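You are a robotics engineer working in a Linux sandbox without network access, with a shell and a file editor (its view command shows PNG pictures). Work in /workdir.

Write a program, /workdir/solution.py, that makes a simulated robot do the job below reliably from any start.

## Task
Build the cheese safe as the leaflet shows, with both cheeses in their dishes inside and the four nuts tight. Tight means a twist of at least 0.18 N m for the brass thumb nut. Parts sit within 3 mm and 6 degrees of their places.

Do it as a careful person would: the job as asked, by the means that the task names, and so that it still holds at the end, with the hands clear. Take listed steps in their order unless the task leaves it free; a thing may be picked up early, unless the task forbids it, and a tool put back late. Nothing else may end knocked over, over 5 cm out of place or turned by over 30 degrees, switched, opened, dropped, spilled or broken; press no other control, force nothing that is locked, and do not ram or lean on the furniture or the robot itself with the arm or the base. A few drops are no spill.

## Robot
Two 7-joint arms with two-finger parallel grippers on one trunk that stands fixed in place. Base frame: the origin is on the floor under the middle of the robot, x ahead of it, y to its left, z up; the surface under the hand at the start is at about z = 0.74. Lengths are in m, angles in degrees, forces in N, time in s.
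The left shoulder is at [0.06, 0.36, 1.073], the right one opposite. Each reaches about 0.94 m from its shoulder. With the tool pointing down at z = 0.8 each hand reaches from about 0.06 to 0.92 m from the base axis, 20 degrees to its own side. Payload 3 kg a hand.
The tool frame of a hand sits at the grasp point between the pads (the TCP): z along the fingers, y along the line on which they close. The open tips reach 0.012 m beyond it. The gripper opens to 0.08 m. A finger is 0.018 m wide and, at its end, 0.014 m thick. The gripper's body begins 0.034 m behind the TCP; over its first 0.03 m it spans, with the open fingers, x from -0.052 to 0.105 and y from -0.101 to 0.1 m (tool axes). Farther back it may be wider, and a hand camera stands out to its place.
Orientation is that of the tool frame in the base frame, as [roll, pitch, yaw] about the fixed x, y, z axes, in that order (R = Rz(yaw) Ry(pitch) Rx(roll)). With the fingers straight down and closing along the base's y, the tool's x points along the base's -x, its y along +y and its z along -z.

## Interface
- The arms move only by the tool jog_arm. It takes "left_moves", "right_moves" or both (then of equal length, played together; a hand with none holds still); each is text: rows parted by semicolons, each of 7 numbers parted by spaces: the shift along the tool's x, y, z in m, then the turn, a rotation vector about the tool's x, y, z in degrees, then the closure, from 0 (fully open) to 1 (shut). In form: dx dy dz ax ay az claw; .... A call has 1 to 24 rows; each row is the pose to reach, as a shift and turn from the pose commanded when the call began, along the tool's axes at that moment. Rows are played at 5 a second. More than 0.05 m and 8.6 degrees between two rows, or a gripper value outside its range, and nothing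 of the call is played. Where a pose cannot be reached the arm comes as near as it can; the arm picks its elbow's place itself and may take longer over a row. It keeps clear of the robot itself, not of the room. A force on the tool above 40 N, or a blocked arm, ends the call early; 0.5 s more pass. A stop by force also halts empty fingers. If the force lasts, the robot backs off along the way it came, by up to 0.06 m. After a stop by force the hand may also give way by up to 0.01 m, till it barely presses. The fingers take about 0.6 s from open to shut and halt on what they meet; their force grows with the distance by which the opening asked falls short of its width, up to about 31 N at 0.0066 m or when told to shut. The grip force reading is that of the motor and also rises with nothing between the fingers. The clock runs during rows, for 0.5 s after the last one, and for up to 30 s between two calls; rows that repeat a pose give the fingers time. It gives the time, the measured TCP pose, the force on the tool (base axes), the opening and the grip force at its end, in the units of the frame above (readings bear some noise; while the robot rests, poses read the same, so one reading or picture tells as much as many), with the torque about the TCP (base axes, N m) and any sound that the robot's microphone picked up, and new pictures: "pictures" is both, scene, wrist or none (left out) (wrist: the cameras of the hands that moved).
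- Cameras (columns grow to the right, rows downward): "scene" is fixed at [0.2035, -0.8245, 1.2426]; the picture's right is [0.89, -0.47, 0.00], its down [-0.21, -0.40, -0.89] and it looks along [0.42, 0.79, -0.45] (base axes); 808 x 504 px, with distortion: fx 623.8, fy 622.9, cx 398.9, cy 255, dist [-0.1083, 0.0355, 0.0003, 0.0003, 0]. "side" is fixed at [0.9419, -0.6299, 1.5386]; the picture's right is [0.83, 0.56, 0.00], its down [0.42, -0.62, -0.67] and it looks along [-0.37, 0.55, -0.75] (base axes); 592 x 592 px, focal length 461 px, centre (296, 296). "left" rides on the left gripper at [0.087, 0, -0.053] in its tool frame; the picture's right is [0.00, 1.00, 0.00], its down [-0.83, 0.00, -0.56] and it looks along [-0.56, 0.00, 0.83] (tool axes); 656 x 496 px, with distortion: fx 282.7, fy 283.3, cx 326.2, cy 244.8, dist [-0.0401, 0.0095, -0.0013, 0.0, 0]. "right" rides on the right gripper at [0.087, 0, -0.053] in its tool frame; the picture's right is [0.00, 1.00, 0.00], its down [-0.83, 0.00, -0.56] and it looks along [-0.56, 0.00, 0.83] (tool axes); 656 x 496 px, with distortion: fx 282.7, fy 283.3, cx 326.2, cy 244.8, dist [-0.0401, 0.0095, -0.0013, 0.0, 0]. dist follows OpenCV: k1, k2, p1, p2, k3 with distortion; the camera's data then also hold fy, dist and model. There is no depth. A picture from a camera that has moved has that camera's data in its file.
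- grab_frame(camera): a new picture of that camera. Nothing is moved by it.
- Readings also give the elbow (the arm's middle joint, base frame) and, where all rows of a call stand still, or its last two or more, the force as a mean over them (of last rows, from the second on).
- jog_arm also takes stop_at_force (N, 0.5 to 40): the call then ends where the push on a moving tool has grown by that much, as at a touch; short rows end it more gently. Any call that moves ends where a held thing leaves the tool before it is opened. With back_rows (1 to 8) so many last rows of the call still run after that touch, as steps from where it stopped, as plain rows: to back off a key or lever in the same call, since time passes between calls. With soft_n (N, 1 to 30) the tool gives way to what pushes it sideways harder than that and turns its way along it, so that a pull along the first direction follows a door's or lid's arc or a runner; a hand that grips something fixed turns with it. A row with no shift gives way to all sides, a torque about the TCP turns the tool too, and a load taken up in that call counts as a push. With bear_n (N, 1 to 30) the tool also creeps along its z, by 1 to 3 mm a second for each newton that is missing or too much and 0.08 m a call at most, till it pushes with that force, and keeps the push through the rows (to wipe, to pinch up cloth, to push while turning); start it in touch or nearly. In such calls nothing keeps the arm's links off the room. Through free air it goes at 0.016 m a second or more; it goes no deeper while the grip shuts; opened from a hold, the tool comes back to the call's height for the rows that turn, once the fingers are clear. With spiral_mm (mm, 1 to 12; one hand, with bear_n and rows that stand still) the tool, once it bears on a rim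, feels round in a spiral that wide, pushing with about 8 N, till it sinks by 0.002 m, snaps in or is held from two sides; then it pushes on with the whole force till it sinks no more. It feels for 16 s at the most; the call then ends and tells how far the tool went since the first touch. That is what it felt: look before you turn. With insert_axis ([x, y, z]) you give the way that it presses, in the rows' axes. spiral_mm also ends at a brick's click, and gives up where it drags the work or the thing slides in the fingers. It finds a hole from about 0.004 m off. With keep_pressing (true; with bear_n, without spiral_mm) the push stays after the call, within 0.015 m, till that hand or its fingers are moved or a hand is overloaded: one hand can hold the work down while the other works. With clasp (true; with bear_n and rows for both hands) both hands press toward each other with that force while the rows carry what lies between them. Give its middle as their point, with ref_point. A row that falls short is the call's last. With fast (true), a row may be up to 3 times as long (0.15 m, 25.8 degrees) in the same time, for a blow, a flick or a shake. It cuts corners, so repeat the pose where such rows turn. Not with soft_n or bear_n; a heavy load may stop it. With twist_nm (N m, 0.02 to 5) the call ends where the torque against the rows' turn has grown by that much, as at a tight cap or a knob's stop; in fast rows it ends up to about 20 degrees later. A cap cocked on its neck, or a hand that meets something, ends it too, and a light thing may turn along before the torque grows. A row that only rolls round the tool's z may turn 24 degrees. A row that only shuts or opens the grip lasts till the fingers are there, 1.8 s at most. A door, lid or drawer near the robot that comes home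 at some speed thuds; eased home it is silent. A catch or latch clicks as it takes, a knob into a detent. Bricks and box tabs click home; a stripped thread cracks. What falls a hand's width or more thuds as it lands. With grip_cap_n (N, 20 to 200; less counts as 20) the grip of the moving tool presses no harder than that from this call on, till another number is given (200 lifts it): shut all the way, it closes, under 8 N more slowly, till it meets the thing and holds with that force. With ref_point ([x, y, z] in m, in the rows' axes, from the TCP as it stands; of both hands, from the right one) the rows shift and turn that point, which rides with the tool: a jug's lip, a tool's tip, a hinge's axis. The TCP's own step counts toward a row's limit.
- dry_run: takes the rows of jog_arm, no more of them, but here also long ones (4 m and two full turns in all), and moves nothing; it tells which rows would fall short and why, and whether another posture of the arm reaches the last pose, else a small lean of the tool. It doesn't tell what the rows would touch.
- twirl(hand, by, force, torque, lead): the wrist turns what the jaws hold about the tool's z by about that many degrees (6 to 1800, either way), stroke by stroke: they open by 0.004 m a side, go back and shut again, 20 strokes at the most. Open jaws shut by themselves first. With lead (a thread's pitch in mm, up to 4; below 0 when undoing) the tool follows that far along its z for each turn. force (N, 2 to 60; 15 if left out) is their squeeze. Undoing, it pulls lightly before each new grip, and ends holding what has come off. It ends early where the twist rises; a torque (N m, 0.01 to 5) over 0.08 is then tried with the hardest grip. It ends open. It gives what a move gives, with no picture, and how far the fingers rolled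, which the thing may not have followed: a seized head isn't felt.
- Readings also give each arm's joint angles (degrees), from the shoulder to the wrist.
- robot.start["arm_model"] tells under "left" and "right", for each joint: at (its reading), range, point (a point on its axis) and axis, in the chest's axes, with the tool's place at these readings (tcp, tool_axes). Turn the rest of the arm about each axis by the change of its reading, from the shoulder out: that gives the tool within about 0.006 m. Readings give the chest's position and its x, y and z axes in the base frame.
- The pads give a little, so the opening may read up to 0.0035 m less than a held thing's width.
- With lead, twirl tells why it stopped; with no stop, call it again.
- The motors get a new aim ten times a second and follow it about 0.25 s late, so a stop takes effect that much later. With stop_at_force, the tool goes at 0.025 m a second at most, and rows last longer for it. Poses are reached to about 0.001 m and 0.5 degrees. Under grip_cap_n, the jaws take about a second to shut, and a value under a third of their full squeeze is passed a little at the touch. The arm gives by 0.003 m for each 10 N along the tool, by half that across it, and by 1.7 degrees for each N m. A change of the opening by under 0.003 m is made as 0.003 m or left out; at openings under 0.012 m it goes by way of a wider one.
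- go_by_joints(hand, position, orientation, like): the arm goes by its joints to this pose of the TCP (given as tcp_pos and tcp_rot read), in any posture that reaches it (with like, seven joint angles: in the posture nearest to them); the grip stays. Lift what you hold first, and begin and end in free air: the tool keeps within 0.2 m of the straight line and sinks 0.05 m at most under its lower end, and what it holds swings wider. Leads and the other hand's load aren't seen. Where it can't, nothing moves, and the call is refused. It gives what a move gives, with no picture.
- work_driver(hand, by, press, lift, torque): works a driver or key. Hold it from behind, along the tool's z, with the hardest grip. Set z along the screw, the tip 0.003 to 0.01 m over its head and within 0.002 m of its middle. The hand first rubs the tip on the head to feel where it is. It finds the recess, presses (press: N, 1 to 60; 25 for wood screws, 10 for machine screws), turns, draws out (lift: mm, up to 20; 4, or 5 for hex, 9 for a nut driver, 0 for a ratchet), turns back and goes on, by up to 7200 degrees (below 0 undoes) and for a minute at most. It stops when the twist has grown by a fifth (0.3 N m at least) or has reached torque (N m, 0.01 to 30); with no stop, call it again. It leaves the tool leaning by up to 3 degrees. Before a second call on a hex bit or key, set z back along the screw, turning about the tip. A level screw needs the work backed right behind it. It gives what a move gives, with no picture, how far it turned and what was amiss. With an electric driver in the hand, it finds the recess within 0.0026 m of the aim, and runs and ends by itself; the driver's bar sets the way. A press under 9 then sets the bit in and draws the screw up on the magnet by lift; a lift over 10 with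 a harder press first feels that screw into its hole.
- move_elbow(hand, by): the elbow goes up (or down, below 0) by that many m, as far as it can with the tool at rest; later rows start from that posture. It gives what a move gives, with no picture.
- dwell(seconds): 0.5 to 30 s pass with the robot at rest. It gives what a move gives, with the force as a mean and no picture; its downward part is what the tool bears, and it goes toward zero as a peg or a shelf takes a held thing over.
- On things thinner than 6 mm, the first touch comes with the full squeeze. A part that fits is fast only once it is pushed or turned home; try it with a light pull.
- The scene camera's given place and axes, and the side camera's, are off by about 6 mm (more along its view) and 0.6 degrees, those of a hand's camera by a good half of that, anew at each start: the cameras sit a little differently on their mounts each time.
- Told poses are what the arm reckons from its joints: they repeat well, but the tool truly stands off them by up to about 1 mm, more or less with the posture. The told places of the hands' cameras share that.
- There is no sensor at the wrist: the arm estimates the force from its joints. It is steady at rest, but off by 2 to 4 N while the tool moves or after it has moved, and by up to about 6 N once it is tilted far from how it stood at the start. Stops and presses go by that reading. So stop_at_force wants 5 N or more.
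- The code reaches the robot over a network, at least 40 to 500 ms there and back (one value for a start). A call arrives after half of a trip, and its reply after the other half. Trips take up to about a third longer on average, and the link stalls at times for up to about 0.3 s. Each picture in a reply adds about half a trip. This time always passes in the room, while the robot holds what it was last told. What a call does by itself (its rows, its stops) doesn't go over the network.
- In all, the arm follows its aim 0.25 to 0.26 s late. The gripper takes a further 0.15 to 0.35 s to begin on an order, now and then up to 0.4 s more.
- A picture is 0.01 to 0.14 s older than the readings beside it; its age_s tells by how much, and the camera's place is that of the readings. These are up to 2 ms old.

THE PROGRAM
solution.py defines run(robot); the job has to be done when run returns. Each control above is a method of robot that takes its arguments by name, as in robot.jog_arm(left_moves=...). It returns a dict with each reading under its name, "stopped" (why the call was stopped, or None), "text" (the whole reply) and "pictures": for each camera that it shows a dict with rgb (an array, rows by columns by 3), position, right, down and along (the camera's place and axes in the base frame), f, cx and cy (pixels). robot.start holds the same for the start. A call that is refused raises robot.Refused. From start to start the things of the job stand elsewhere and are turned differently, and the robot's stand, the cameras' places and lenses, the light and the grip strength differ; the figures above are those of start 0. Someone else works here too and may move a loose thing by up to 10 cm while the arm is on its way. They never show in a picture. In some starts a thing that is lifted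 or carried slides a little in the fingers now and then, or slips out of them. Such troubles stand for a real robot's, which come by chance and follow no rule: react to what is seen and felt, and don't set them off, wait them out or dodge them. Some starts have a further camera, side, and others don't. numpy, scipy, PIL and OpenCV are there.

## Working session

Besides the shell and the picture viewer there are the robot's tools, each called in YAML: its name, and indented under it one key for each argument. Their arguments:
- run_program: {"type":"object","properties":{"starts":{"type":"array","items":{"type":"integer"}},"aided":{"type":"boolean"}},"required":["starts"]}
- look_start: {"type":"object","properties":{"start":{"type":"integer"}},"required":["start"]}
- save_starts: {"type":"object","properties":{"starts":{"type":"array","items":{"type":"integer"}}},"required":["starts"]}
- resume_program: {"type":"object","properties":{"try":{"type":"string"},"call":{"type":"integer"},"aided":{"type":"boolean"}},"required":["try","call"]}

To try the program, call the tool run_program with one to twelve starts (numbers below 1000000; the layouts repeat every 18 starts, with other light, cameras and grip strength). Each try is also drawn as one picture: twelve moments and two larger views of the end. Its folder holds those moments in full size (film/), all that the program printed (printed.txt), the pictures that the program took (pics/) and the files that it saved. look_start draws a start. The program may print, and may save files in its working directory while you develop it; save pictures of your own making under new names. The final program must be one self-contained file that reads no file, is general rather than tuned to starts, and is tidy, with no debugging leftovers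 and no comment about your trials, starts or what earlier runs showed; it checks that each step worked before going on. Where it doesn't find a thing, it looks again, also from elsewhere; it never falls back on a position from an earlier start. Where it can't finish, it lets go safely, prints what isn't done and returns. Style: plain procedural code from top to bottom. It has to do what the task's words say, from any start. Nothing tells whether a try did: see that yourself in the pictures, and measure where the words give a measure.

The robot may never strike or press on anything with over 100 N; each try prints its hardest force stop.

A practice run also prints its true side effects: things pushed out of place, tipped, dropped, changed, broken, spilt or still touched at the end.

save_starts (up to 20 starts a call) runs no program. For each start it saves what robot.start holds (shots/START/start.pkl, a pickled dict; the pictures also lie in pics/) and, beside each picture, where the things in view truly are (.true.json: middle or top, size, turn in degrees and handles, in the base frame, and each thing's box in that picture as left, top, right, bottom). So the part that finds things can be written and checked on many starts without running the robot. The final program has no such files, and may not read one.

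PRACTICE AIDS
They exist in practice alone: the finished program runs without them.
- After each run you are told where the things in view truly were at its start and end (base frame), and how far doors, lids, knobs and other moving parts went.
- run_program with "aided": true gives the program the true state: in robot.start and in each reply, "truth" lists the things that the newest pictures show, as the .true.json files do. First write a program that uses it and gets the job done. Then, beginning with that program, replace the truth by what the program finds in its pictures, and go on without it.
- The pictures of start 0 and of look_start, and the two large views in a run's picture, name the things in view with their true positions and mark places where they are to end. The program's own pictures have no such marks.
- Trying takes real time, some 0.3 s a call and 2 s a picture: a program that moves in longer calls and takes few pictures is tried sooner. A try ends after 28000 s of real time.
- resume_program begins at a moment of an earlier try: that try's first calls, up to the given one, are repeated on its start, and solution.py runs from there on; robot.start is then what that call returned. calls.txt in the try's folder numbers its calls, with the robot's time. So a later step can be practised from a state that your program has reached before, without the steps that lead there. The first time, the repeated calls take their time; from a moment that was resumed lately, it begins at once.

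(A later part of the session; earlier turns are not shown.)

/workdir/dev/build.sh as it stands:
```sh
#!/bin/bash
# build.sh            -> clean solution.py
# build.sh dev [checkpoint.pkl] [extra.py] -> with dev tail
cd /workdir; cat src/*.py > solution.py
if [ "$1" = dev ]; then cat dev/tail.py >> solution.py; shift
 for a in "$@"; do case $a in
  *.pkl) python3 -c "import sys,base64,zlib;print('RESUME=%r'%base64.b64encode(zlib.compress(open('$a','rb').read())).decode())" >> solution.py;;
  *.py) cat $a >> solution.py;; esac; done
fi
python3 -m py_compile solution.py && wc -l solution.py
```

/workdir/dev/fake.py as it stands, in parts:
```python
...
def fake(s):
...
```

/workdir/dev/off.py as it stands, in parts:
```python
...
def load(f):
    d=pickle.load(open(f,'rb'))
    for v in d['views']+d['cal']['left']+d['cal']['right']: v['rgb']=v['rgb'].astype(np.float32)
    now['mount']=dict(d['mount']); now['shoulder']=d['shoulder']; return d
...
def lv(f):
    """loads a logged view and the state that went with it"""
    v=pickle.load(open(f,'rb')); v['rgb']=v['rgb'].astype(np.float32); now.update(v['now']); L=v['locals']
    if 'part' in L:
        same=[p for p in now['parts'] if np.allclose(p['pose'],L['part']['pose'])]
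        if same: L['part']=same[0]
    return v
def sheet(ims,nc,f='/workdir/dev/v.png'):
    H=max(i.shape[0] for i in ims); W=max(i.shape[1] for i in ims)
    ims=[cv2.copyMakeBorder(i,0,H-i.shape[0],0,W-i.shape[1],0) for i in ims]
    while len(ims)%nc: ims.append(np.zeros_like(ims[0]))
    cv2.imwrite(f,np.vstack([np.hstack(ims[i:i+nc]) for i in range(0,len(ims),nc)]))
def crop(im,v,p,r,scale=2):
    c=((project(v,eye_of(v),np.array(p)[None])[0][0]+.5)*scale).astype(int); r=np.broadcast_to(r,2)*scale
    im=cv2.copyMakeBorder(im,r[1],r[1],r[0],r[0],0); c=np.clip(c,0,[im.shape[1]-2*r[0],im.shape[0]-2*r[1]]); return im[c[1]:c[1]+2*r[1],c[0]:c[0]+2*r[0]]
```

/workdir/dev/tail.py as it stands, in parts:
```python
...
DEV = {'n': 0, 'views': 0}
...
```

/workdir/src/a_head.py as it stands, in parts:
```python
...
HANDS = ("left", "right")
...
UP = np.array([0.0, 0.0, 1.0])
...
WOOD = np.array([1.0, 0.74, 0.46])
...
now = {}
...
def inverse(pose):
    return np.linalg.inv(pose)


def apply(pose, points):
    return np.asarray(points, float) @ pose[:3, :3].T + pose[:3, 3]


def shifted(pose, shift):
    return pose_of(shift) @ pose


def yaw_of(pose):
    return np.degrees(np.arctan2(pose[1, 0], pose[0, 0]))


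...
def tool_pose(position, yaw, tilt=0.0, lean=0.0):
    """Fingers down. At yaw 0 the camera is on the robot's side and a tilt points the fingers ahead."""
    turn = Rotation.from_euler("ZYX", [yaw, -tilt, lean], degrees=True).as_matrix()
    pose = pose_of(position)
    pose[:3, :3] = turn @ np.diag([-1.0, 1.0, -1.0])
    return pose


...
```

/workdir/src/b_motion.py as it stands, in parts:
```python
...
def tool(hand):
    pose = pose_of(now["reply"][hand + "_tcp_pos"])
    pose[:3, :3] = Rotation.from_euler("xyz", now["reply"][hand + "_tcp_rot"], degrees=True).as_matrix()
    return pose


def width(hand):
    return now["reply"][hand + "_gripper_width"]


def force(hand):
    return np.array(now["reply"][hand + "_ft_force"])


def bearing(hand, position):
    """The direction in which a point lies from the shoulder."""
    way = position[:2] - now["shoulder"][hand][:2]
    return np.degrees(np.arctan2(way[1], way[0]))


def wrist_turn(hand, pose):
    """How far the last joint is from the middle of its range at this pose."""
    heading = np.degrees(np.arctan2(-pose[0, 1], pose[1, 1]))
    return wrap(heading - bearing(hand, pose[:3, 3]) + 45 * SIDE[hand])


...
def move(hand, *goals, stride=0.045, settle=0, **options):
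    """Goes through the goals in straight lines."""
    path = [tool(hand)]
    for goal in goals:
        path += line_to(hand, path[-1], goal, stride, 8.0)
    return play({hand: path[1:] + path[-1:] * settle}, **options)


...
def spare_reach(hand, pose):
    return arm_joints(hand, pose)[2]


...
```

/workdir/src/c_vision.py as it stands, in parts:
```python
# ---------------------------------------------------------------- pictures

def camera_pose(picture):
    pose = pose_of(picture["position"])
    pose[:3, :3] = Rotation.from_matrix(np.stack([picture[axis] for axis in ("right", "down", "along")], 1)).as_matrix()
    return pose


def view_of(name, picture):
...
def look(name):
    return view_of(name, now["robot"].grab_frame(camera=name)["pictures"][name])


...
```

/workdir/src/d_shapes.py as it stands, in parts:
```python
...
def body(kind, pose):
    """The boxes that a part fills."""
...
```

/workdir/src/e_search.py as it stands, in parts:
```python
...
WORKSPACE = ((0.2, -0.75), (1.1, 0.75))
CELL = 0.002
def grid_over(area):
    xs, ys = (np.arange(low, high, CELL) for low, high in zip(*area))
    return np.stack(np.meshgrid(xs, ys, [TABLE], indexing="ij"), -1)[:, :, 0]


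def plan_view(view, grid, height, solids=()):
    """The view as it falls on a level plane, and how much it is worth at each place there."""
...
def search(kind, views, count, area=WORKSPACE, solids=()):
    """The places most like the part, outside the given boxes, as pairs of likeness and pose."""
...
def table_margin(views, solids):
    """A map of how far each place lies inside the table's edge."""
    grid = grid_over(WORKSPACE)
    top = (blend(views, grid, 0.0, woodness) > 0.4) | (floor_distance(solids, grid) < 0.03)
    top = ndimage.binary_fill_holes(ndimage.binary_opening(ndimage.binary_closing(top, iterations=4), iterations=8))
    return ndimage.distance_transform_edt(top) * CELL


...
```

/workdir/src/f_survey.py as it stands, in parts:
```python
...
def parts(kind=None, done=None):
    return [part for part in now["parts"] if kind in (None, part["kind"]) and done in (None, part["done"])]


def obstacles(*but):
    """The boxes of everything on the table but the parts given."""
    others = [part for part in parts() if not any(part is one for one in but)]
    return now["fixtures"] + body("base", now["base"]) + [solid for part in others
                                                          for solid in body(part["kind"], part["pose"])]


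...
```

```bash
cd /workdir; cat dev/fake.py dev/x4.py dev/e1.py dev/e2.py dev/common.py dev/show.py; ls runs; ls shots/0 shots/0/pics; python3 -c "
import json;d=json.load(open('shots/0/pics/000_scene.true.json'))
for t in (d if isinstance(d,list) else d.get('things',d)): print(t)"
```

```text
# fills `now` from the truth of a saved start (for planning tests)
exec(open('/workdir/dev/off.py').read())
sys.path.insert(0,'/workdir/dev')
import common
def fake(s):
    T=common.truth(s); d=common.start(s)
    now['shoulder']={h:np.array(d['arm_model'][h]['point'][0])+d['chest position'] for h in HANDS}
    now['parts']=[]; now['fixtures']=[]
    for k,n in {'post':'post','panel':'gauze','roof':'roof','cheese':'cured','nut':'nut','board':'back'}.items():
        for t in tr(T,n): now['parts'].append(dict(kind=k,pose=pose_of((*t['centre'][:2],TABLE+TOPS[k]),t['yaw']),done=False))
    t=tr(T,'base')[0]; now['base']=pose_of((*t['centre'][:2],TABLE),t['yaw'])
    now['fixtures']+=[holder([p['pose'] for p in parts('post')],3*POST_PITCH+.06,.054,HOLDER_FLOOR),holder([p['pose'] for p in parts('panel')+parts('board')],3*PANEL_PITCH+.05,.19,.035)]
    return d
exec(open('/workdir/dev/fake.py').read())
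for s in range(18):
    fake(s); out=[]; t0=time.time()
    for kind in ('cheese','post','board','panel','roof','nut'):
        for p in parts(kind):
            pl=plan_for(p,free_seats(kind),kind=='nut')
            if pl is None: out.append(kind+':--'); continue
            out.append('%s:%s%d/%.0f'%(kind[:2],pl['hand'][0],pl['grip']['tilt'],pl['cost'])); p['pose']=pl['target']; p['done']=True
    print(s,' '.join(out),round(time.time()-t0,1))
def _run(robot):
    begin(robot); print(survey(robot.start))
    for kind in ("cheese", "post", "board", "panel", "roof"):
        for part in parts(kind):
            plan = take(part, free_seats(kind))
            if plan is None: print('NO PLAN'); return
            put(part, plan)
    checkpoint()
def tips(eye):
    return np.vstack([flanks(eye,(x,y),ROD_RADIUS,ROD_TOP-0.013,ROD_TOP-0.002,NOT_GREEN,10) for x in (-.082,.082) for y in(-.082,.082)])
def rep(r,h):
    now['reply']=r; print(r['text'].replace('\n',' | ')[:60+r['text'].find('time:')][-700:] if not r['text'].startswith('time') else '', 'pos',tool(h)[:3,3]*1e3,'turn',round(wrist_turn(h,tool(h))),'w',width(h),'F',force(h),'T',r[h+'_torque'],'t',r['time'])
def resumed(robot):
    roof=parts('roof')[0]; roof['pose']=shifted(roof['pose'],(0,0,.003))
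    part=parts('nut')[0]; plan=take(part,free_seats('nut')); hand=plan['hand']; held=plan['held']
    seat=inverse(now['base'])@plan['target']; goal=plan['target']@inverse(held)
    travel(hand,raised(goal,TABLE+ROD_TOP+.05),settle=1); view=look(hand)
    held,q=in_hand(view,'nut',held)
    r,q=fit([view],roof_outline,roof['pose'],(.003,.003,.001,0,0,1))
    b,q=fit([view],tips,r@inverse(seats('roof')[0]),(.001,.001,0,0,0,0),(4,2,1.5))
    print('base',b[:3,3]*1e3,now['base'][:3,3]*1e3)
    goal=b@seat@inverse(held); top=shifted(goal,(0,0,ROD_TOP-ROOF_TOP))
    move(hand,shifted(top,(0,0,.008)),settle=2); print((tool(hand)-top)[:3,3]*1e3,force(hand))
    look(hand)
    lower(hand,shifted(top,(0,0,-.012)),(0.012,0.004)); print('after lower',(tool(hand)-top)[:3,3]*1e3,force(hand))
    look(hand); checkpoint()
    for i in range(3):
        rep(robot.twirl(hand=hand,by=360,lead=1.0,torque=0.25),hand); look(hand); print([t['centre']+[t['yaw'],t['tilt']] for t in DEV.get('truth',[]) if 'nut' in t['name']])
import pickle,json,glob,numpy as np,cv2
def start(s): return pickle.load(open(f'/workdir/shots/{s}/start.pkl','rb'))
def truth(s):
    th={}
    for f in glob.glob(f'/workdir/shots/{s}/pics/*.true.json'):
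        for t in json.load(open(f))['things']:
            th[(t['name'],tuple(t['centre']))]=t
    return [th[k] for k in sorted(th)]
def K(p): return np.array([[p['f'],0,p['cx']],[0,p.get('fy',p['f']),p['cy']],[0,0,1]])
def ray(p,uv):
    n=cv2.undistortPoints(np.array(uv,float).reshape(-1,1,2),K(p),np.array(p.get('dist',np.zeros(5)))).reshape(-1,2)
    return n[:,:1]*np.array(p['right'])+n[:,1:]*np.array(p['down'])+np.array(p['along'])
def onz(p,uv,z):
    r=ray(p,uv); o=np.array(p['position']); return o+r*((z-o[2])/r[:,2:])
def proj(p,X):
    X=np.asarray(X,float); d=X-np.array(p['position'])
    z=d@np.array(p['along']); x=d@np.array(p['right'])/z; y=d@np.array(p['down'])/z
    k1,k2,p1,p2,k3=p.get('dist',np.zeros(5)); r2=x*x+y*y; g=1+k1*r2+k2*r2*r2
    return np.stack([p['f']*(x*g+2*p1*x*y+p2*(r2+2*x*x))+p['cx'],p.get('fy',p['f'])*(y*g+p1*(r2+2*y*y)+2*p2*x*y)+p['cy']],-1)
def ortho(p,c,yaw,z,half,res,grid=0.01,gam=0.7):
    n=int(round(half/res)); a=np.arange(-n,n+1)*res; u,v=np.meshgrid(a,-a); cs,sn=np.cos(np.radians(yaw)),np.sin(np.radians(yaw))
    X=np.stack([c[0]+u*cs-v*sn,c[1]+u*sn+v*cs,0*u+z],-1); m=proj(p,X).astype(np.float32)
    im=cv2.remap(p['rgb'][:,:,::-1].copy(),m[...,0],m[...,1],cv2.INTER_CUBIC)
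    im=(255*(im/255.)**gam).astype(np.uint8)
    if grid:
        for g in np.arange(-int(half/grid),int(half/grid)+1)*grid:
            for h in np.arange(-int(half/grid),int(half/grid)+1)*grid:
                cv2.circle(im,(int(round(n+g/res)),int(round(n+h/res))),1,(0,0,255) if abs(g)>1e-9 and abs(h)>1e-9 else (255,0,0),-1)
    return im
def L(f): return pickle.load(open(f,'rb'))
import sys,pickle,cv2,numpy as np
# usage: show.py scale ncols file[:x0,y0,x1,y1] ...
sc=float(sys.argv[1]); nc=int(sys.argv[2]); ims=[]
for a in sys.argv[3:]:
    f,*c=a.split(':')
    im=pickle.load(open(f,'rb'))['rgb'][:,:,::-1] if f.endswith('pkl') else cv2.imread(f)
    if c and c[0]:
        x0,y0,x1,y1=map(int,c[0].split(',')); im=im[y0:y1,x0:x1]
    if len(c)>1 and 'r' in c[1]: im=im[::-1,::-1]
    if len(c)>1 and 'g' in c[1]: im=(255*(im/255.)**0.6).astype(np.uint8)
    ims.append(cv2.resize(im,None,fx=sc,fy=sc,interpolation=cv2.INTER_CUBIC if sc>1 else cv2.INTER_AREA))
H=max(i.shape[0] for i in ims); W=max(i.shape[1] for i in ims)
ims=[cv2.copyMakeBorder(i,0,H-i.shape[0],0,W-i.shape[1],0) for i in ims]
while len(ims)%nc: ims.append(np.zeros_like(ims[0]))
cv2.imwrite('/workdir/dev/v.png',np.vstack([np.hstack(ims[i:i+nc]) for i in range(0,len(ims),nc)]))
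002_start1
003_start0
004_start8
005_start0
006_start18
006_start19
006_start21
006_start22
007_start19
007_start22
008_start2
009_start11
009_start2
009_start8
010_start8
shots/0:
pics
start.pkl

shots/0/pics:
000_left.json
000_left.png
000_left.true.json
000_right.json
000_right.png
000_right.true.json
000_scene.json
000_scene.png
000_scene.true.json
000_side.json
000_side.png
000_side.true.json
{'name': 'cheese safe base', 'centre': [0.648, 0.021, 0.813], 'size': [0.2, 0.2, 0.147], 'yaw': -86.0, 'tilt': 0, 'foot_top_z': [0.74, 0.887], 'box': [315, 162, 476, 304]}
{'name': 'corner post', 'centre': [0.528, 0.373, 0.802], 'size': [0.024, 0.024, 0.1], 'yaw': -98.0, 'tilt': 0, 'foot_top_z': [0.752, 0.852], 'box': [252, 153, 266, 205]}
{'name': 'corner post', 'centre': [0.52, 0.316, 0.802], 'size': [0.024, 0.024, 0.1], 'yaw': -98.0, 'tilt': 0, 'foot_top_z': [0.752, 0.852], 'box': [255, 162, 271, 215]}
{'name': 'corner post', 'centre': [0.511, 0.259, 0.802], 'size': [0.024, 0.024, 0.1], 'yaw': -8.0, 'tilt': 0, 'foot_top_z': [0.752, 0.852], 'box': [261, 171, 276, 227]}
{'name': 'corner post', 'centre': [0.503, 0.201, 0.802], 'size': [0.024, 0.024, 0.1], 'yaw': 82.0, 'tilt': 0, 'foot_top_z': [0.752, 0.852], 'box': [266, 181, 286, 239]}
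{'name': 'gauze panel', 'centre': [0.746, 0.24, 0.798], 'size': [0.149, 0.006, 0.093], 'yaw': -79.0, 'tilt': 0, 'foot_top_z': [0.752, 0.845], 'box': [362, 153, 411, 208]}
{'name': 'gauze panel', 'centre': [0.794, 0.249, 0.798], 'size': [0.149, 0.006, 0.093], 'yaw': -79.0, 'tilt': 0, 'foot_top_z': [0.752, 0.845], 'box': [381, 149, 430, 203]}
{'name': 'gauze panel', 'centre': [0.841, 0.258, 0.798], 'size': [0.149, 0.006, 0.093], 'yaw': -79.0, 'tilt': 0, 'foot_top_z': [0.752, 0.845], 'box': [399, 144, 448, 198]}
{'name': 'back board', 'centre': [0.888, 0.267, 0.798], 'size': [0.148, 0.006, 0.093], 'yaw': -79.0, 'tilt': 0, 'foot_top_z': [0.752, 0.845], 'box': [415, 141, 466, 193]}
{'name': 'small cured cheese', 'centre': [0.576, -0.201, 0.759], 'size': [0.055, 0.055, 0.038], 'yaw': 151.0, 'tilt': 0, 'foot_top_z': [0.74, 0.778], 'box': [402, 310, 442, 352]}
{'name': 'small cured cheese', 'centre': [0.618, -0.286, 0.759], 'size': [0.055, 0.055, 0.038], 'yaw': 86.0, 'tilt': 0, 'foot_top_z': [0.74, 0.778], 'box': [461, 332, 504, 378]}
{'name': 'cheese safe roof', 'centre': [0.795, -0.26, 0.758], 'size': [0.206, 0.206, 0.036], 'yaw': -90.0, 'tilt': 0, 'foot_top_z': [0.74, 0.776], 'box': [473, 271, 675, 382]}
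{'name': 'brass thumb nut', 'centre': [0.454, -0.313, 0.748], 'size': [0.027, 0.027, 0.016], 'yaw': 54.0, 'tilt': 0, 'foot_top_z': [0.74, 0.756], 'box': [367, 400, 390, 423]}
{'name': 'brass thumb nut', 'centre': [0.645, -0.432, 0.748], 'size': [0.027, 0.027, 0.016], 'yaw': -113.0, 'tilt': 0, 'foot_top_z': [0.74, 0.756], 'box': [562, 408, 587, 432]}
{'name': 'brass thumb nut', 'centre': [0.846, -0.058, 0.748], 'size': [0.027, 0.027, 0.016], 'yaw': 8.0, 'tilt': 0, 'foot_top_z': [0.74, 0.756], 'box': [506, 247, 523, 261]}
{'name': 'brass thumb nut', 'centre': [0.848, 0.021, 0.748], 'size': [0.027, 0.027, 0.016], 'yaw': 100.0, 'tilt': 0, 'foot_top_z': [0.74, 0.756], 'box': [481, 231, 497, 244]}
```

View /workdir/start0/pics/000_side.png

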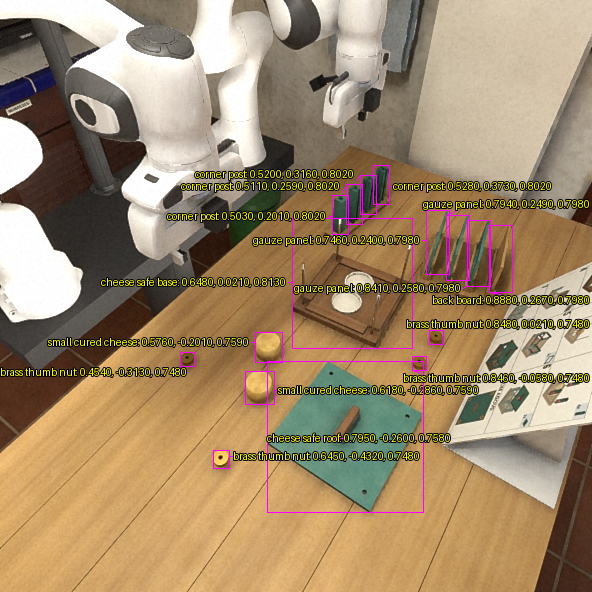

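View /workdir/start0/pics/000_scene.png

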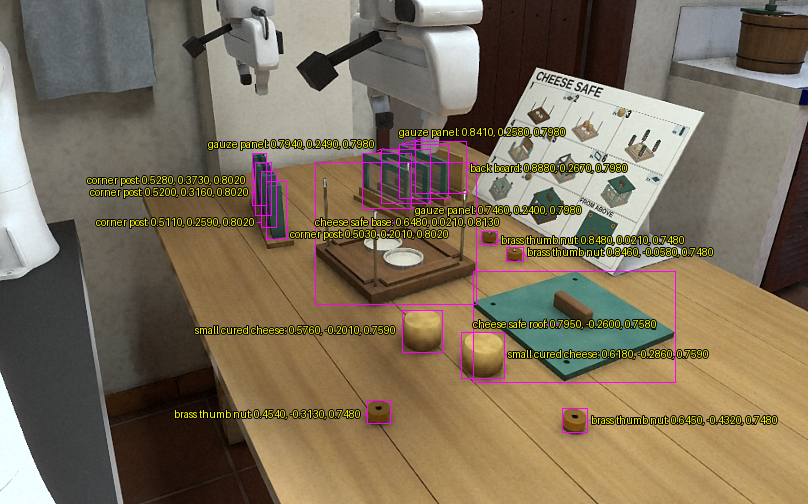

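```bash
cd /workdir && ls runs/009_start11 | head -30; cat > dev/mk_fake.py <<'E'
exec(open('/workdir/dev/fake.py').read())
out={}; ims=[]
for s in range(18):
    d=fake(s); now['reply']=d; now['balance']={k:np.ones(3,np.float32) for k in d['pictures']}
    now['mount']={h:inverse(tool(h))@camera_pose(d['pictures'][h]) for h in HANDS}
    views=[view_of(k,p) for k,p in d['pictures'].items()]
    grid=grid_over(((0.4,-0.45),(0.85,0.45)))[::4,::4]
    for v in views:
        c,w=plan_view(v,grid,0.0); c=c[w>0]
        if len(c)<50: c=plan_view(v,grid,0.0)[0].reshape(-1,3)
        v['rgb']*= (WOOD/np.median((c+1)/(c[:,:1]+1),0)).astype(np.float32)
    g=grid_over(WORKSPACE)
    sc,lf=search('leaflet',views,1,solids=obstacles())[0]
    tot=0;ww=1e-3
    for v in views:
        c,w=plan_view(v,g,0.0); tot=tot+c*w[...,None]**3; ww=ww+w[...,None]**3*1.0
    im=np.clip(tot/ww*1.3,0,255).astype(np.uint8)[:,:,::-1].copy()
    for f,h in obstacles()+body('leaflet',lf)[1:2]:
        c=apply(f,[(x*h[0],y*h[1],0) for x,y in((1,1),(1,-1),(-1,-1),(-1,1))])[:,:2]
        cv2.polylines(im,[(((c-WORKSPACE[0])/CELL)[:,::-1]).astype(np.int32)],True,(0,0,255),2)
    for h in HANDS: cv2.circle(im,tuple((((now['shoulder'][h][:2]-WORKSPACE[0])/CELL)[::-1]).astype(int)),400,(255,255,0),2)
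    im=im[::-1,::-1].copy(); cv2.putText(im,'%d %.2f'%(s,sc),(5,40),0,1.3,(255,255,255),3)
    ims.append(cv2.resize(im,None,fx=.6,fy=.6,interpolation=cv2.INTER_AREA)); out[s]=(sc,lf,table_margin(views,obstacles()+body('leaflet',lf)).astype(np.float16))
pickle.dump(out,open('/workdir/dev/leaf.pkl','wb')); sheet(ims,4)
E
python3 dev/mk_fake.py
```

```text
calls.txt
cp021.pkl
cp038.pkl
cp054.pkl
cp071.pkl
cp089.pkl
cp107.pkl
cp125.pkl
cp141.pkl
cp157.pkl
cp173.pkl
cp189.pkl
cp211.pkl
film
film.png
pics
printed.txt
solution.py
v002.pkl
v003.pkl
v005.pkl
v006.pkl
v009.pkl
v011.pkl
v013.pkl
v017.pkl
v019.pkl
v021.pkl
v025.pkl
v032.pkl
```

View /workdir/dev/v.png

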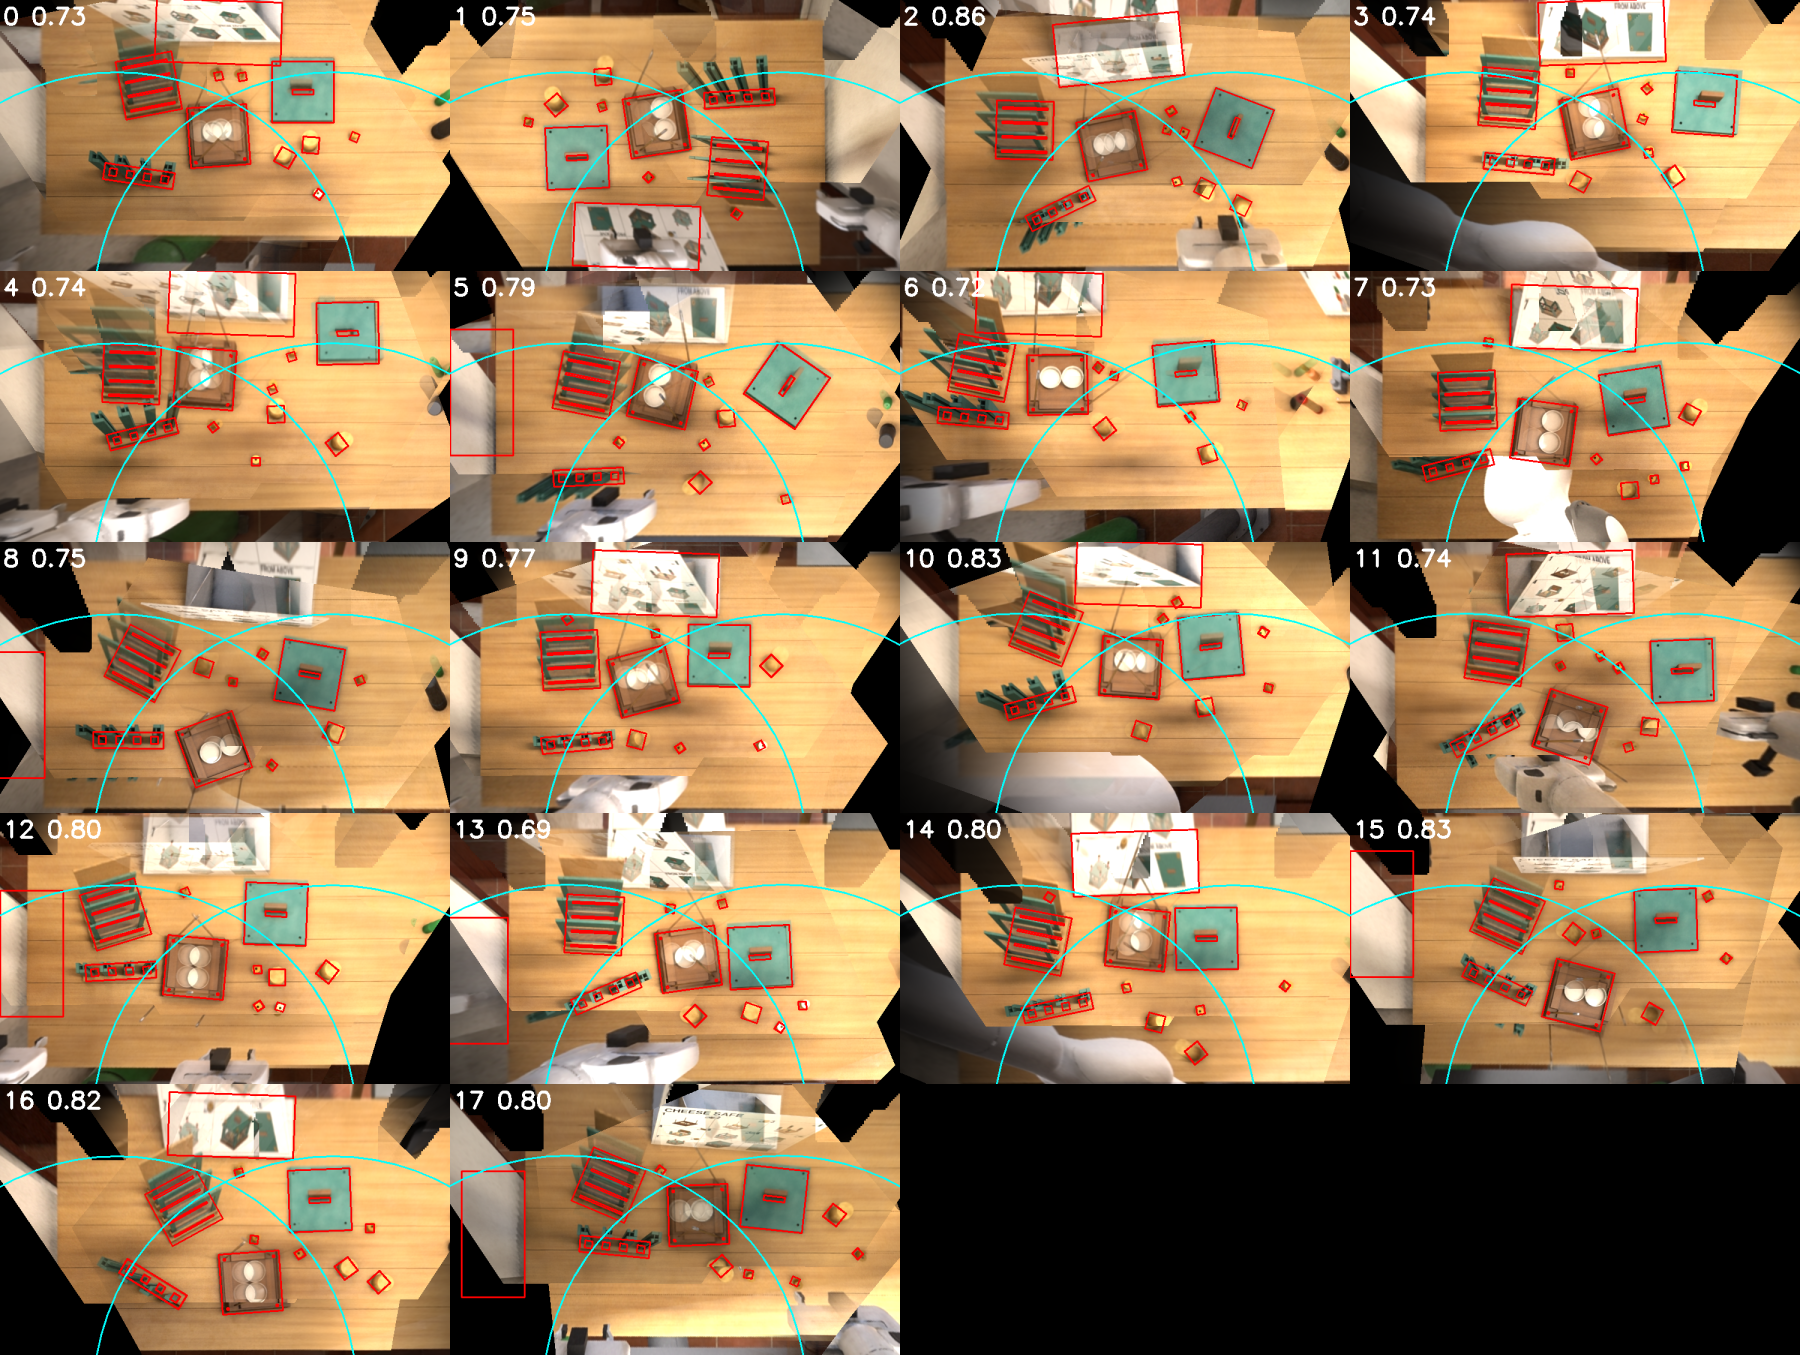

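```bash
cd /workdir && cat > dev/x6.py <<'E'
exec(open('/workdir/dev/fake.py').read())
for s in range(18):
    fake(s); b=parts('board')[0]; h='left' if b['pose'][1,3]>0 else 'right'
    res=[]
    for off in (0,0.045,0.055):
      for tl in (0,24,44):
        ok=None
        for lean in range(0,30):
            if any(min(spare_reach(h,shifted(b['pose']@tool_pose((o,0,-.008),y,t,l),z*UP)) for z in (0,0.03))>0.004 for o in (off,-off) for t in np.arange(-tl,tl+1,4) for l in (lean,-lean) for y in (0,)): ok=lean;break
        res.append(ok)
    print(s,b['pose'][:2,3],round(yaw_of(b['pose'])),res)
E
python3 dev/x6.py; cat > dev/x7.py <<'E'
exec(open('/workdir/dev/off.py').read())
fs=sorted(glob.glob('/workdir/runs/009_start8/v*.pkl')); ims=[]
for f in fs:
    v=lv(f)
    if v['caller']=='take' and v['locals']['kind'] in('panel',):
        im=cv2.resize((255*(np.clip(v['rgb'][:,:,::-1],0,255)/255.)**0.6).astype(np.uint8),None,fx=3,fy=3,interpolation=cv2.INTER_CUBIC)
        ims.append(crop(im,v,now['fixtures'][-1][0][:3,3],(150,130),3)); print(f)
sheet(ims[-2:],2)
E
python3 dev/x7.py
```

```text
0 [0.888 0.267] -79 [10, 4, 2, 6, 1, 0, 5, 1, 0]
1 [ 0.469 -0.203] 85 [0, 0, 0, 0, 0, 0, 0, 0, 0]
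2 [0.74  0.332] -92 [0, 0, 0, 0, 0, 0, 0, 0, 0]
3 [0.846 0.215] -94 [0, 0, 0, 0, 0, 0, 0, 0, 0]
4 [0.83  0.308] -92 [0, 0, 0, 0, 0, 0, 0, 0, 0]
5 [0.792 0.282] -101 [0, 0, 0, 0, 0, 0, 0, 0, 0]
6 [0.85  0.464] -101 [0, 0, 0, 0, 0, 0, 0, 0, 0]
7 [0.741 0.361] -88 [0, 0, 0, 0, 0, 0, 0, 0, 0]
8 [0.761 0.242] -118 [0, 0, 0, 0, 0, 0, 0, 0, 0]
9 [0.78  0.353] -87 [0, 0, 0, 0, 0, 0, 0, 0, 0]
10 [0.879 0.237] -111 [8, 4, 4, 5, 3, 3, 5, 3, 3]
11 [0.802 0.251] -98 [0, 0, 0, 0, 0, 0, 0, 0, 0]
12 [0.832 0.387] -73 [0, 0, 0, 0, 0, 0, 0, 0, 0]
13 [0.801 0.266] -93 [0, 0, 0, 0, 0, 0, 0, 0, 0]
14 [0.744 0.276] -101 [0, 0, 0, 0, 0, 0, 0, 0, 0]
15 [0.823 0.195] -114 [0, 0, 0, 0, 0, 0, 0, 0, 0]
16 [0.756 0.172] -61 [0, 0, 0, 0, 0, 0, 0, 0, 0]
17 [0.832 0.192] -113 [0, 0, 0, 0, 0, 0, 0, 0, 0]
/workdir/runs/009_start8/v144.pkl
/workdir/runs/009_start8/v160.pkl
/workdir/runs/009_start8/v176.pkl
```

View /workdir/dev/v.png

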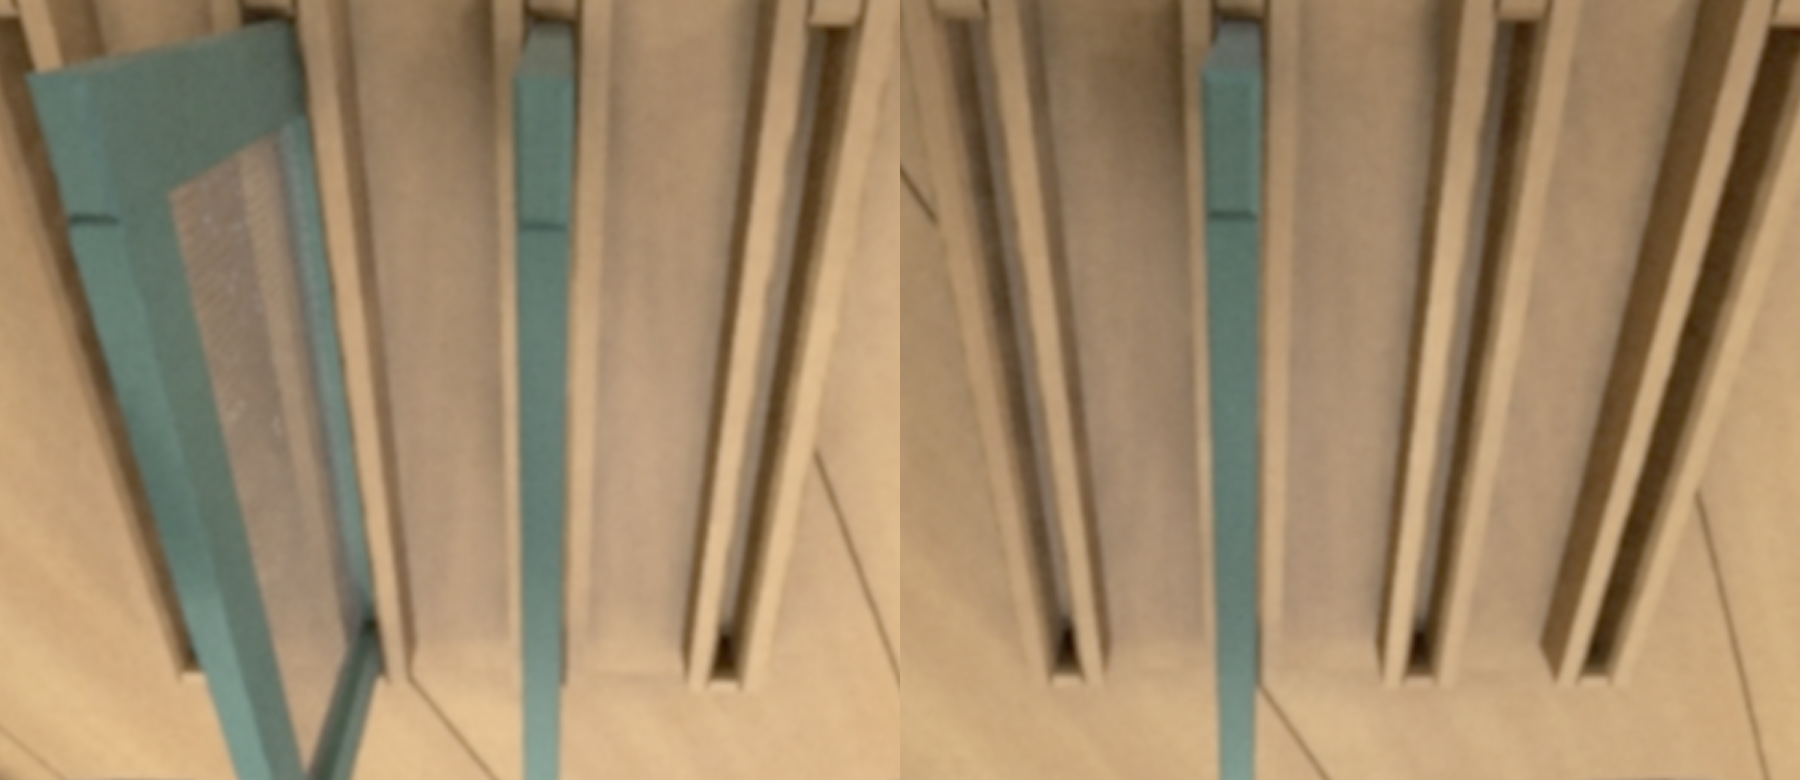

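```bash
cd /workdir && ls runs/010_start8 && cat runs/010_start8/printed.txt | cut -c1-420 && tail -22 runs/010_start8/calls.txt | cut -c1-150
```

```text
calls.txt
cp213.pkl
cp226.pkl
film
film.png
pics
printed.txt
solution.py
v215.pkl
v222.pkl
v224.pkl
v226.pkl
v228.pkl
v230.pkl
v232.pkl
CHECKPOINT 213 take nut t=380
   [215] fit standing/nut_outline share 0.69 d [0.04 0.23 0.  ] rot [0. 0. 0.]
width 0.0258 0.0266 [-1.2 -0.2  2.1]
  plan right 60 0 3.1
   [222] fit in_hand/outline share 0.62 d [ 0.23 -0.15 -0.39] rot [-0.  -0.1  0. ]
   [222] fit resumed/roof_outline share 0.59 d [-1.3  -0.41 -1.01] rot [0.   0.   0.15]
   [222] fit resumed/tips share 0.50 d [ 0.35 -0.89  0.  ] rot [ 0.  0. -0.]
base [413.55  37.13 740.02] [412.    37.56 741.03]
[-0.25  0.13  7.47] [0.3 1.3 1.2]
   [225] jog_arm STOPPED: stopped in row 5 (right hand): the force on the tool changed by as much as was asked; the commanded pose now lies on the row's line, as far along as the tool got
after lower [0.35 0.03 0.57] [1.  0.4 3.6]
CHECKPOINT 226  t=399
   [227] twirl {'hand': 'right', 'by': 360, 'lead': 1.0, 'torque': 0.25}: time: 418.9
 pos [364.9 -69.4 902.1] turn -158 w 0.0412 F [1.  2.5 1.3] T [-0.18, 0.05, 0.15] t 418.9
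[[0.64, -0.449, 0.748, 22.0, 0], [0.364, -0.069, 0.886, 14.0, 0], [0.728, -0.126, 0.748, -31.0, 0], [0.635, -0.027, 0.748, -93.0, 0]]
   [229] twirl {'hand': 'right', 'by': 360, 'lead': 1.0, 'torque': 0.25}: time: 448.2
 pos [365.2 -70.5 901.1] turn -158 w 0.0407 F [-0.4  0.2  0.4] T [-0.05, -0.22, 0.19] t 448.2
[[0.64, -0.449, 0.748, 22.0, 0], [0.364, -0.069, 0.885, 13.0, 0], [0.728, -0.126, 0.748, -31.0, 0], [0.635, -0.027, 0.748, -93.0, 0]]
   [231] twirl {'hand': 'right', 'by': 360, 'lead': 1.0, 'torque': 0.25}: time: 477.4
 pos [364.8 -69.8 900. ] turn -158 w 0.0405 F [0.7 0.  1.7] T [0.17, -0.09, 0.16] t 477.4
[[0.64, -0.449, 0.748, 22.0, 0], [0.364, -0.07, 0.884, -1.0, 0], [0.728, -0.126, 0.748, -31.0, 0], [0.635, -0.027, 0.748, -93.0, 0]]
END t=477 calls 232 views 7
211 379.1 s jog_arm
212 380.4 s jog_arm
213 380.5 s grab_frame
214 384.5 s jog_arm
215 384.5 s grab_frame
216 385.8 s jog_arm
217 387.6 s jog_arm
218 389.6 s jog_arm
219 391.0 s jog_arm
220 393.2 s jog_arm
221 396.0 s jog_arm
222 396.1 s grab_frame
223 397.3 s jog_arm
224 397.4 s grab_frame
225 399.1 s jog_arm
226 399.2 s grab_frame
227 418.9 s twirl
228 418.9 s grab_frame
229 448.2 s twirl
230 448.3 s grab_frame
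231 477.4 s twirl
232 477.6 s grab_frame
```

```bash
cd /workdir && cat > dev/e3.py <<'E'
def rep(r,h):
    now['reply']=r; t=r['text']
    print([l for l in t.split('\n') if not l.startswith(('left_','right_','chest'))], 'pos',tool(h)[:3,3]*1e3,'turn',round(wrist_turn(h,tool(h))),'w',width(h),'F',force(h),'T',r[h+'_torque'],'stopped',r['stopped'], [k for k in r if not k.startswith(('left_','right_'))])
def resumed(robot):
    hand='right'
    now['opening'][hand]=0.05
    goal=tool_pose(tool(hand)[:3,3]+(-0.0005,0,-0.009),bearing(hand,tool(hand)[:3,3])+45-60)
    move(hand,goal,settle=2); print(wrist_turn(hand,tool(hand)))
    for i in range(2):
        rep(robot.twirl(hand=hand,by=1800,lead=1.0,torque=0.25),hand); look(hand); print([t['centre']+[t['yaw'],t['tilt']] for t in DEV.get('truth',[]) if 'nut' in t['name'] and t['centre'][2]>.8])
    move(hand,shifted(tool(hand),(0,0,.1)))
E
dev/build.sh dev runs/010_start8/cp226.pkl dev/e3.py
```

```text
1206 solution.py
```

resume_program:
  try: "runs/010_start8"
  call: 228
  aided: true

```text
start 8: the program ran to its end; ended at 557 s after 6 calls; force stops 0; side effects: none; picture: runs/011_start8/film.png
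truly, at the start (base frame, m): cheese safe base middle [0.411, 0.037, 0.813], turned 110.0 degrees; corner post middle [0.442, 0.409, 0.802], turned -90.0 degrees; corner post middle [0.442, 0.351, 0.802], turned -90.0 degrees; corner post middle [0.441, 0.293, 0.802], turned 0.0 degrees; corner post middle [0.441, 0.235, 0.802], turned 90.0 degrees; gauze panel middle [0.633, 0.308, 0.798], turned -118.0 degrees; gauze panel middle [0.676, 0.286, 0.798], turned -118.0 degrees; gauze panel middle [0.718, 0.264, 0.798], turned -118.0 degrees; back board middle [0.761, 0.242, 0.798], turned -118.0 degrees; small cured cheese middle [0.684, 0.071, 0.759], turned -109.0 degrees; small cured cheese middle [0.467, -0.361, 0.759], turned 70.0 degrees; cheese safe roof middle [0.659, -0.282, 0.758], turned -100.0 degrees; brass thumb nut middle [0.64, -0.449, 0.748], turned 22.0 degrees; brass thumb nut middle [0.358, -0.157, 0.748], turned -41.0 degrees; brass thumb nut middle [0.728, -0.126, 0.748], turned -31.0 degrees; brass thumb nut middle [0.635, -0.027, 0.748], turned -93.0 degrees
truly, at the end (base frame, m): cheese safe base middle [0.411, 0.035, 0.813], turned 110.0 degrees; corner post middle [0.306, 0.084, 0.812], turned -70.0 degrees; corner post middle [0.46, 0.141, 0.812], turned -164.0 degrees; corner post middle [0.362, -0.07, 0.812], turned 21.0 degrees; corner post middle [0.516, -0.013, 0.812], turned 111.0 degrees; gauze panel middle [0.334, 0.007, 0.814], turned -70.0 degrees; gauze panel middle [0.44, -0.041, 0.814], turned -160.0 degrees; gauze panel middle [0.383, 0.113, 0.814], turned -159.0 degrees; back board middle [0.507, 0.072, 0.768], turned -8.0 degrees; small cured cheese middle [0.398, 0.066, 0.783], turned -119.0 degrees; small cured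 cheese middle [0.422, 0.003, 0.783], turned 121.0 degrees; cheese safe roof middle [0.411, 0.035, 0.88], turned -69.0 degrees; brass thumb nut middle [0.64, -0.449, 0.748], turned 22.0 degrees; brass thumb nut middle [0.362, -0.07, 0.88], turned -116.0 degrees; brass thumb nut middle [0.728, -0.126, 0.748], turned -31.0 degrees; brass thumb nut middle [0.635, -0.027, 0.748], turned -93.0 degrees
-59.87314466832926
   [228] twirl {'hand': 'right', 'by': 1800, 'lead': 1.0, 'torque': 0.25}: time: 491.8
['time: 491.8', 'stops so far: 1, the hardest at 57 N', 'fingers rolled: 1030.0', 'strokes: 7'] pos [364.1 -68.1 891.2] turn 169 w 0.0407 F [-0.6  0.3  2.7] T [-0.03, -0.1, 0.28] stopped None ['stopped', 'text', 'time', 'chest position', 'chest axes', 'stops so far', 'fingers rolled', 'strokes', 'truth', 'pictures']
[[0.364, -0.069, 0.883, 54.0, 0]]
   [230] twirl {'hand': 'right', 'by': 1800, 'lead': 1.0, 'torque': 0.25}: time: 556.0
['time: 556.0', 'stops so far: 1, the hardest at 57 N', 'fingers rolled: 890.0', 'strokes: 6'] pos [362.2 -69.7 888.7] turn 178 w 0.0386 F [ 1.1 -0.1  0.3] T [0.08, 0.17, 0.15] stopped None ['stopped', 'text', 'time', 'chest position', 'chest axes', 'stops so far', 'fingers rolled', 'strokes', 'truth', 'pictures']
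[[0.362, -0.07, 0.88, -116.0, 0]]
END t=557 calls 232 views 2
```

```bash
cd /workdir && grep -n "STOPPED" runs/009_start8/printed.txt | cut -c1-200 | head -20; cat > dev/e3.py <<'E'
def rep(r,h):
    now['reply']=r; t=r['text']
    print([l for l in t.split('\n') if not l.startswith(('left_','chest','right_joint','right_elb'))])
def resumed(robot):
    hand='right'
    for i in range(3):
        rep(robot.twirl(hand=hand,by=720,lead=1.0,torque=0.25),hand); look(hand); print([t['centre']+[t['yaw'],t['tilt']] for t in DEV.get('truth',[]) if 'nut' in t['name'] and t['centre'][2]>.8])
    move(hand,shifted(tool(hand),(0,0,.1)))
E
dev/build.sh dev runs/010_start8/cp226.pkl dev/e3.py; tail -8 runs/011_start8/calls.txt
```

```text
12:   [39] jog_arm STOPPED: stopped in row 9 (right hand): the force on the tool changed by as much as was asked; the commanded pose now lies on the row's line, as far along as the tool got
34:   [71] jog_arm STOPPED: stopped in row 14 (left hand): the force on the tool changed by as much as was asked; the commanded pose now lies on the row's line, as far along as the tool got
82:   [138] jog_arm STOPPED: stopped in row 7 (left hand): the force on the tool changed by as much as was asked; the commanded pose now lies on the row's line, as far along as the tool got
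84:   [140] jog_arm STOPPED: stopped in row 5 (left hand): the force on the tool passed its limit at 57 N (the readings are from after the stop); the commanded pose is now the measured one
125:   [209] jog_arm STOPPED: stopped in row 15 (right hand): the force on the tool changed by as much as was asked; the commanded pose now lies on the row's line, as far along as the tool got
1203 solution.py
227 418.9 s twirl
228 418.9 s grab_frame
229 422.5 s jog_arm
230 491.8 s twirl
231 491.9 s grab_frame
232 556.0 s twirl
233 556.1 s grab_frame
234 557.3 s jog_arm
```

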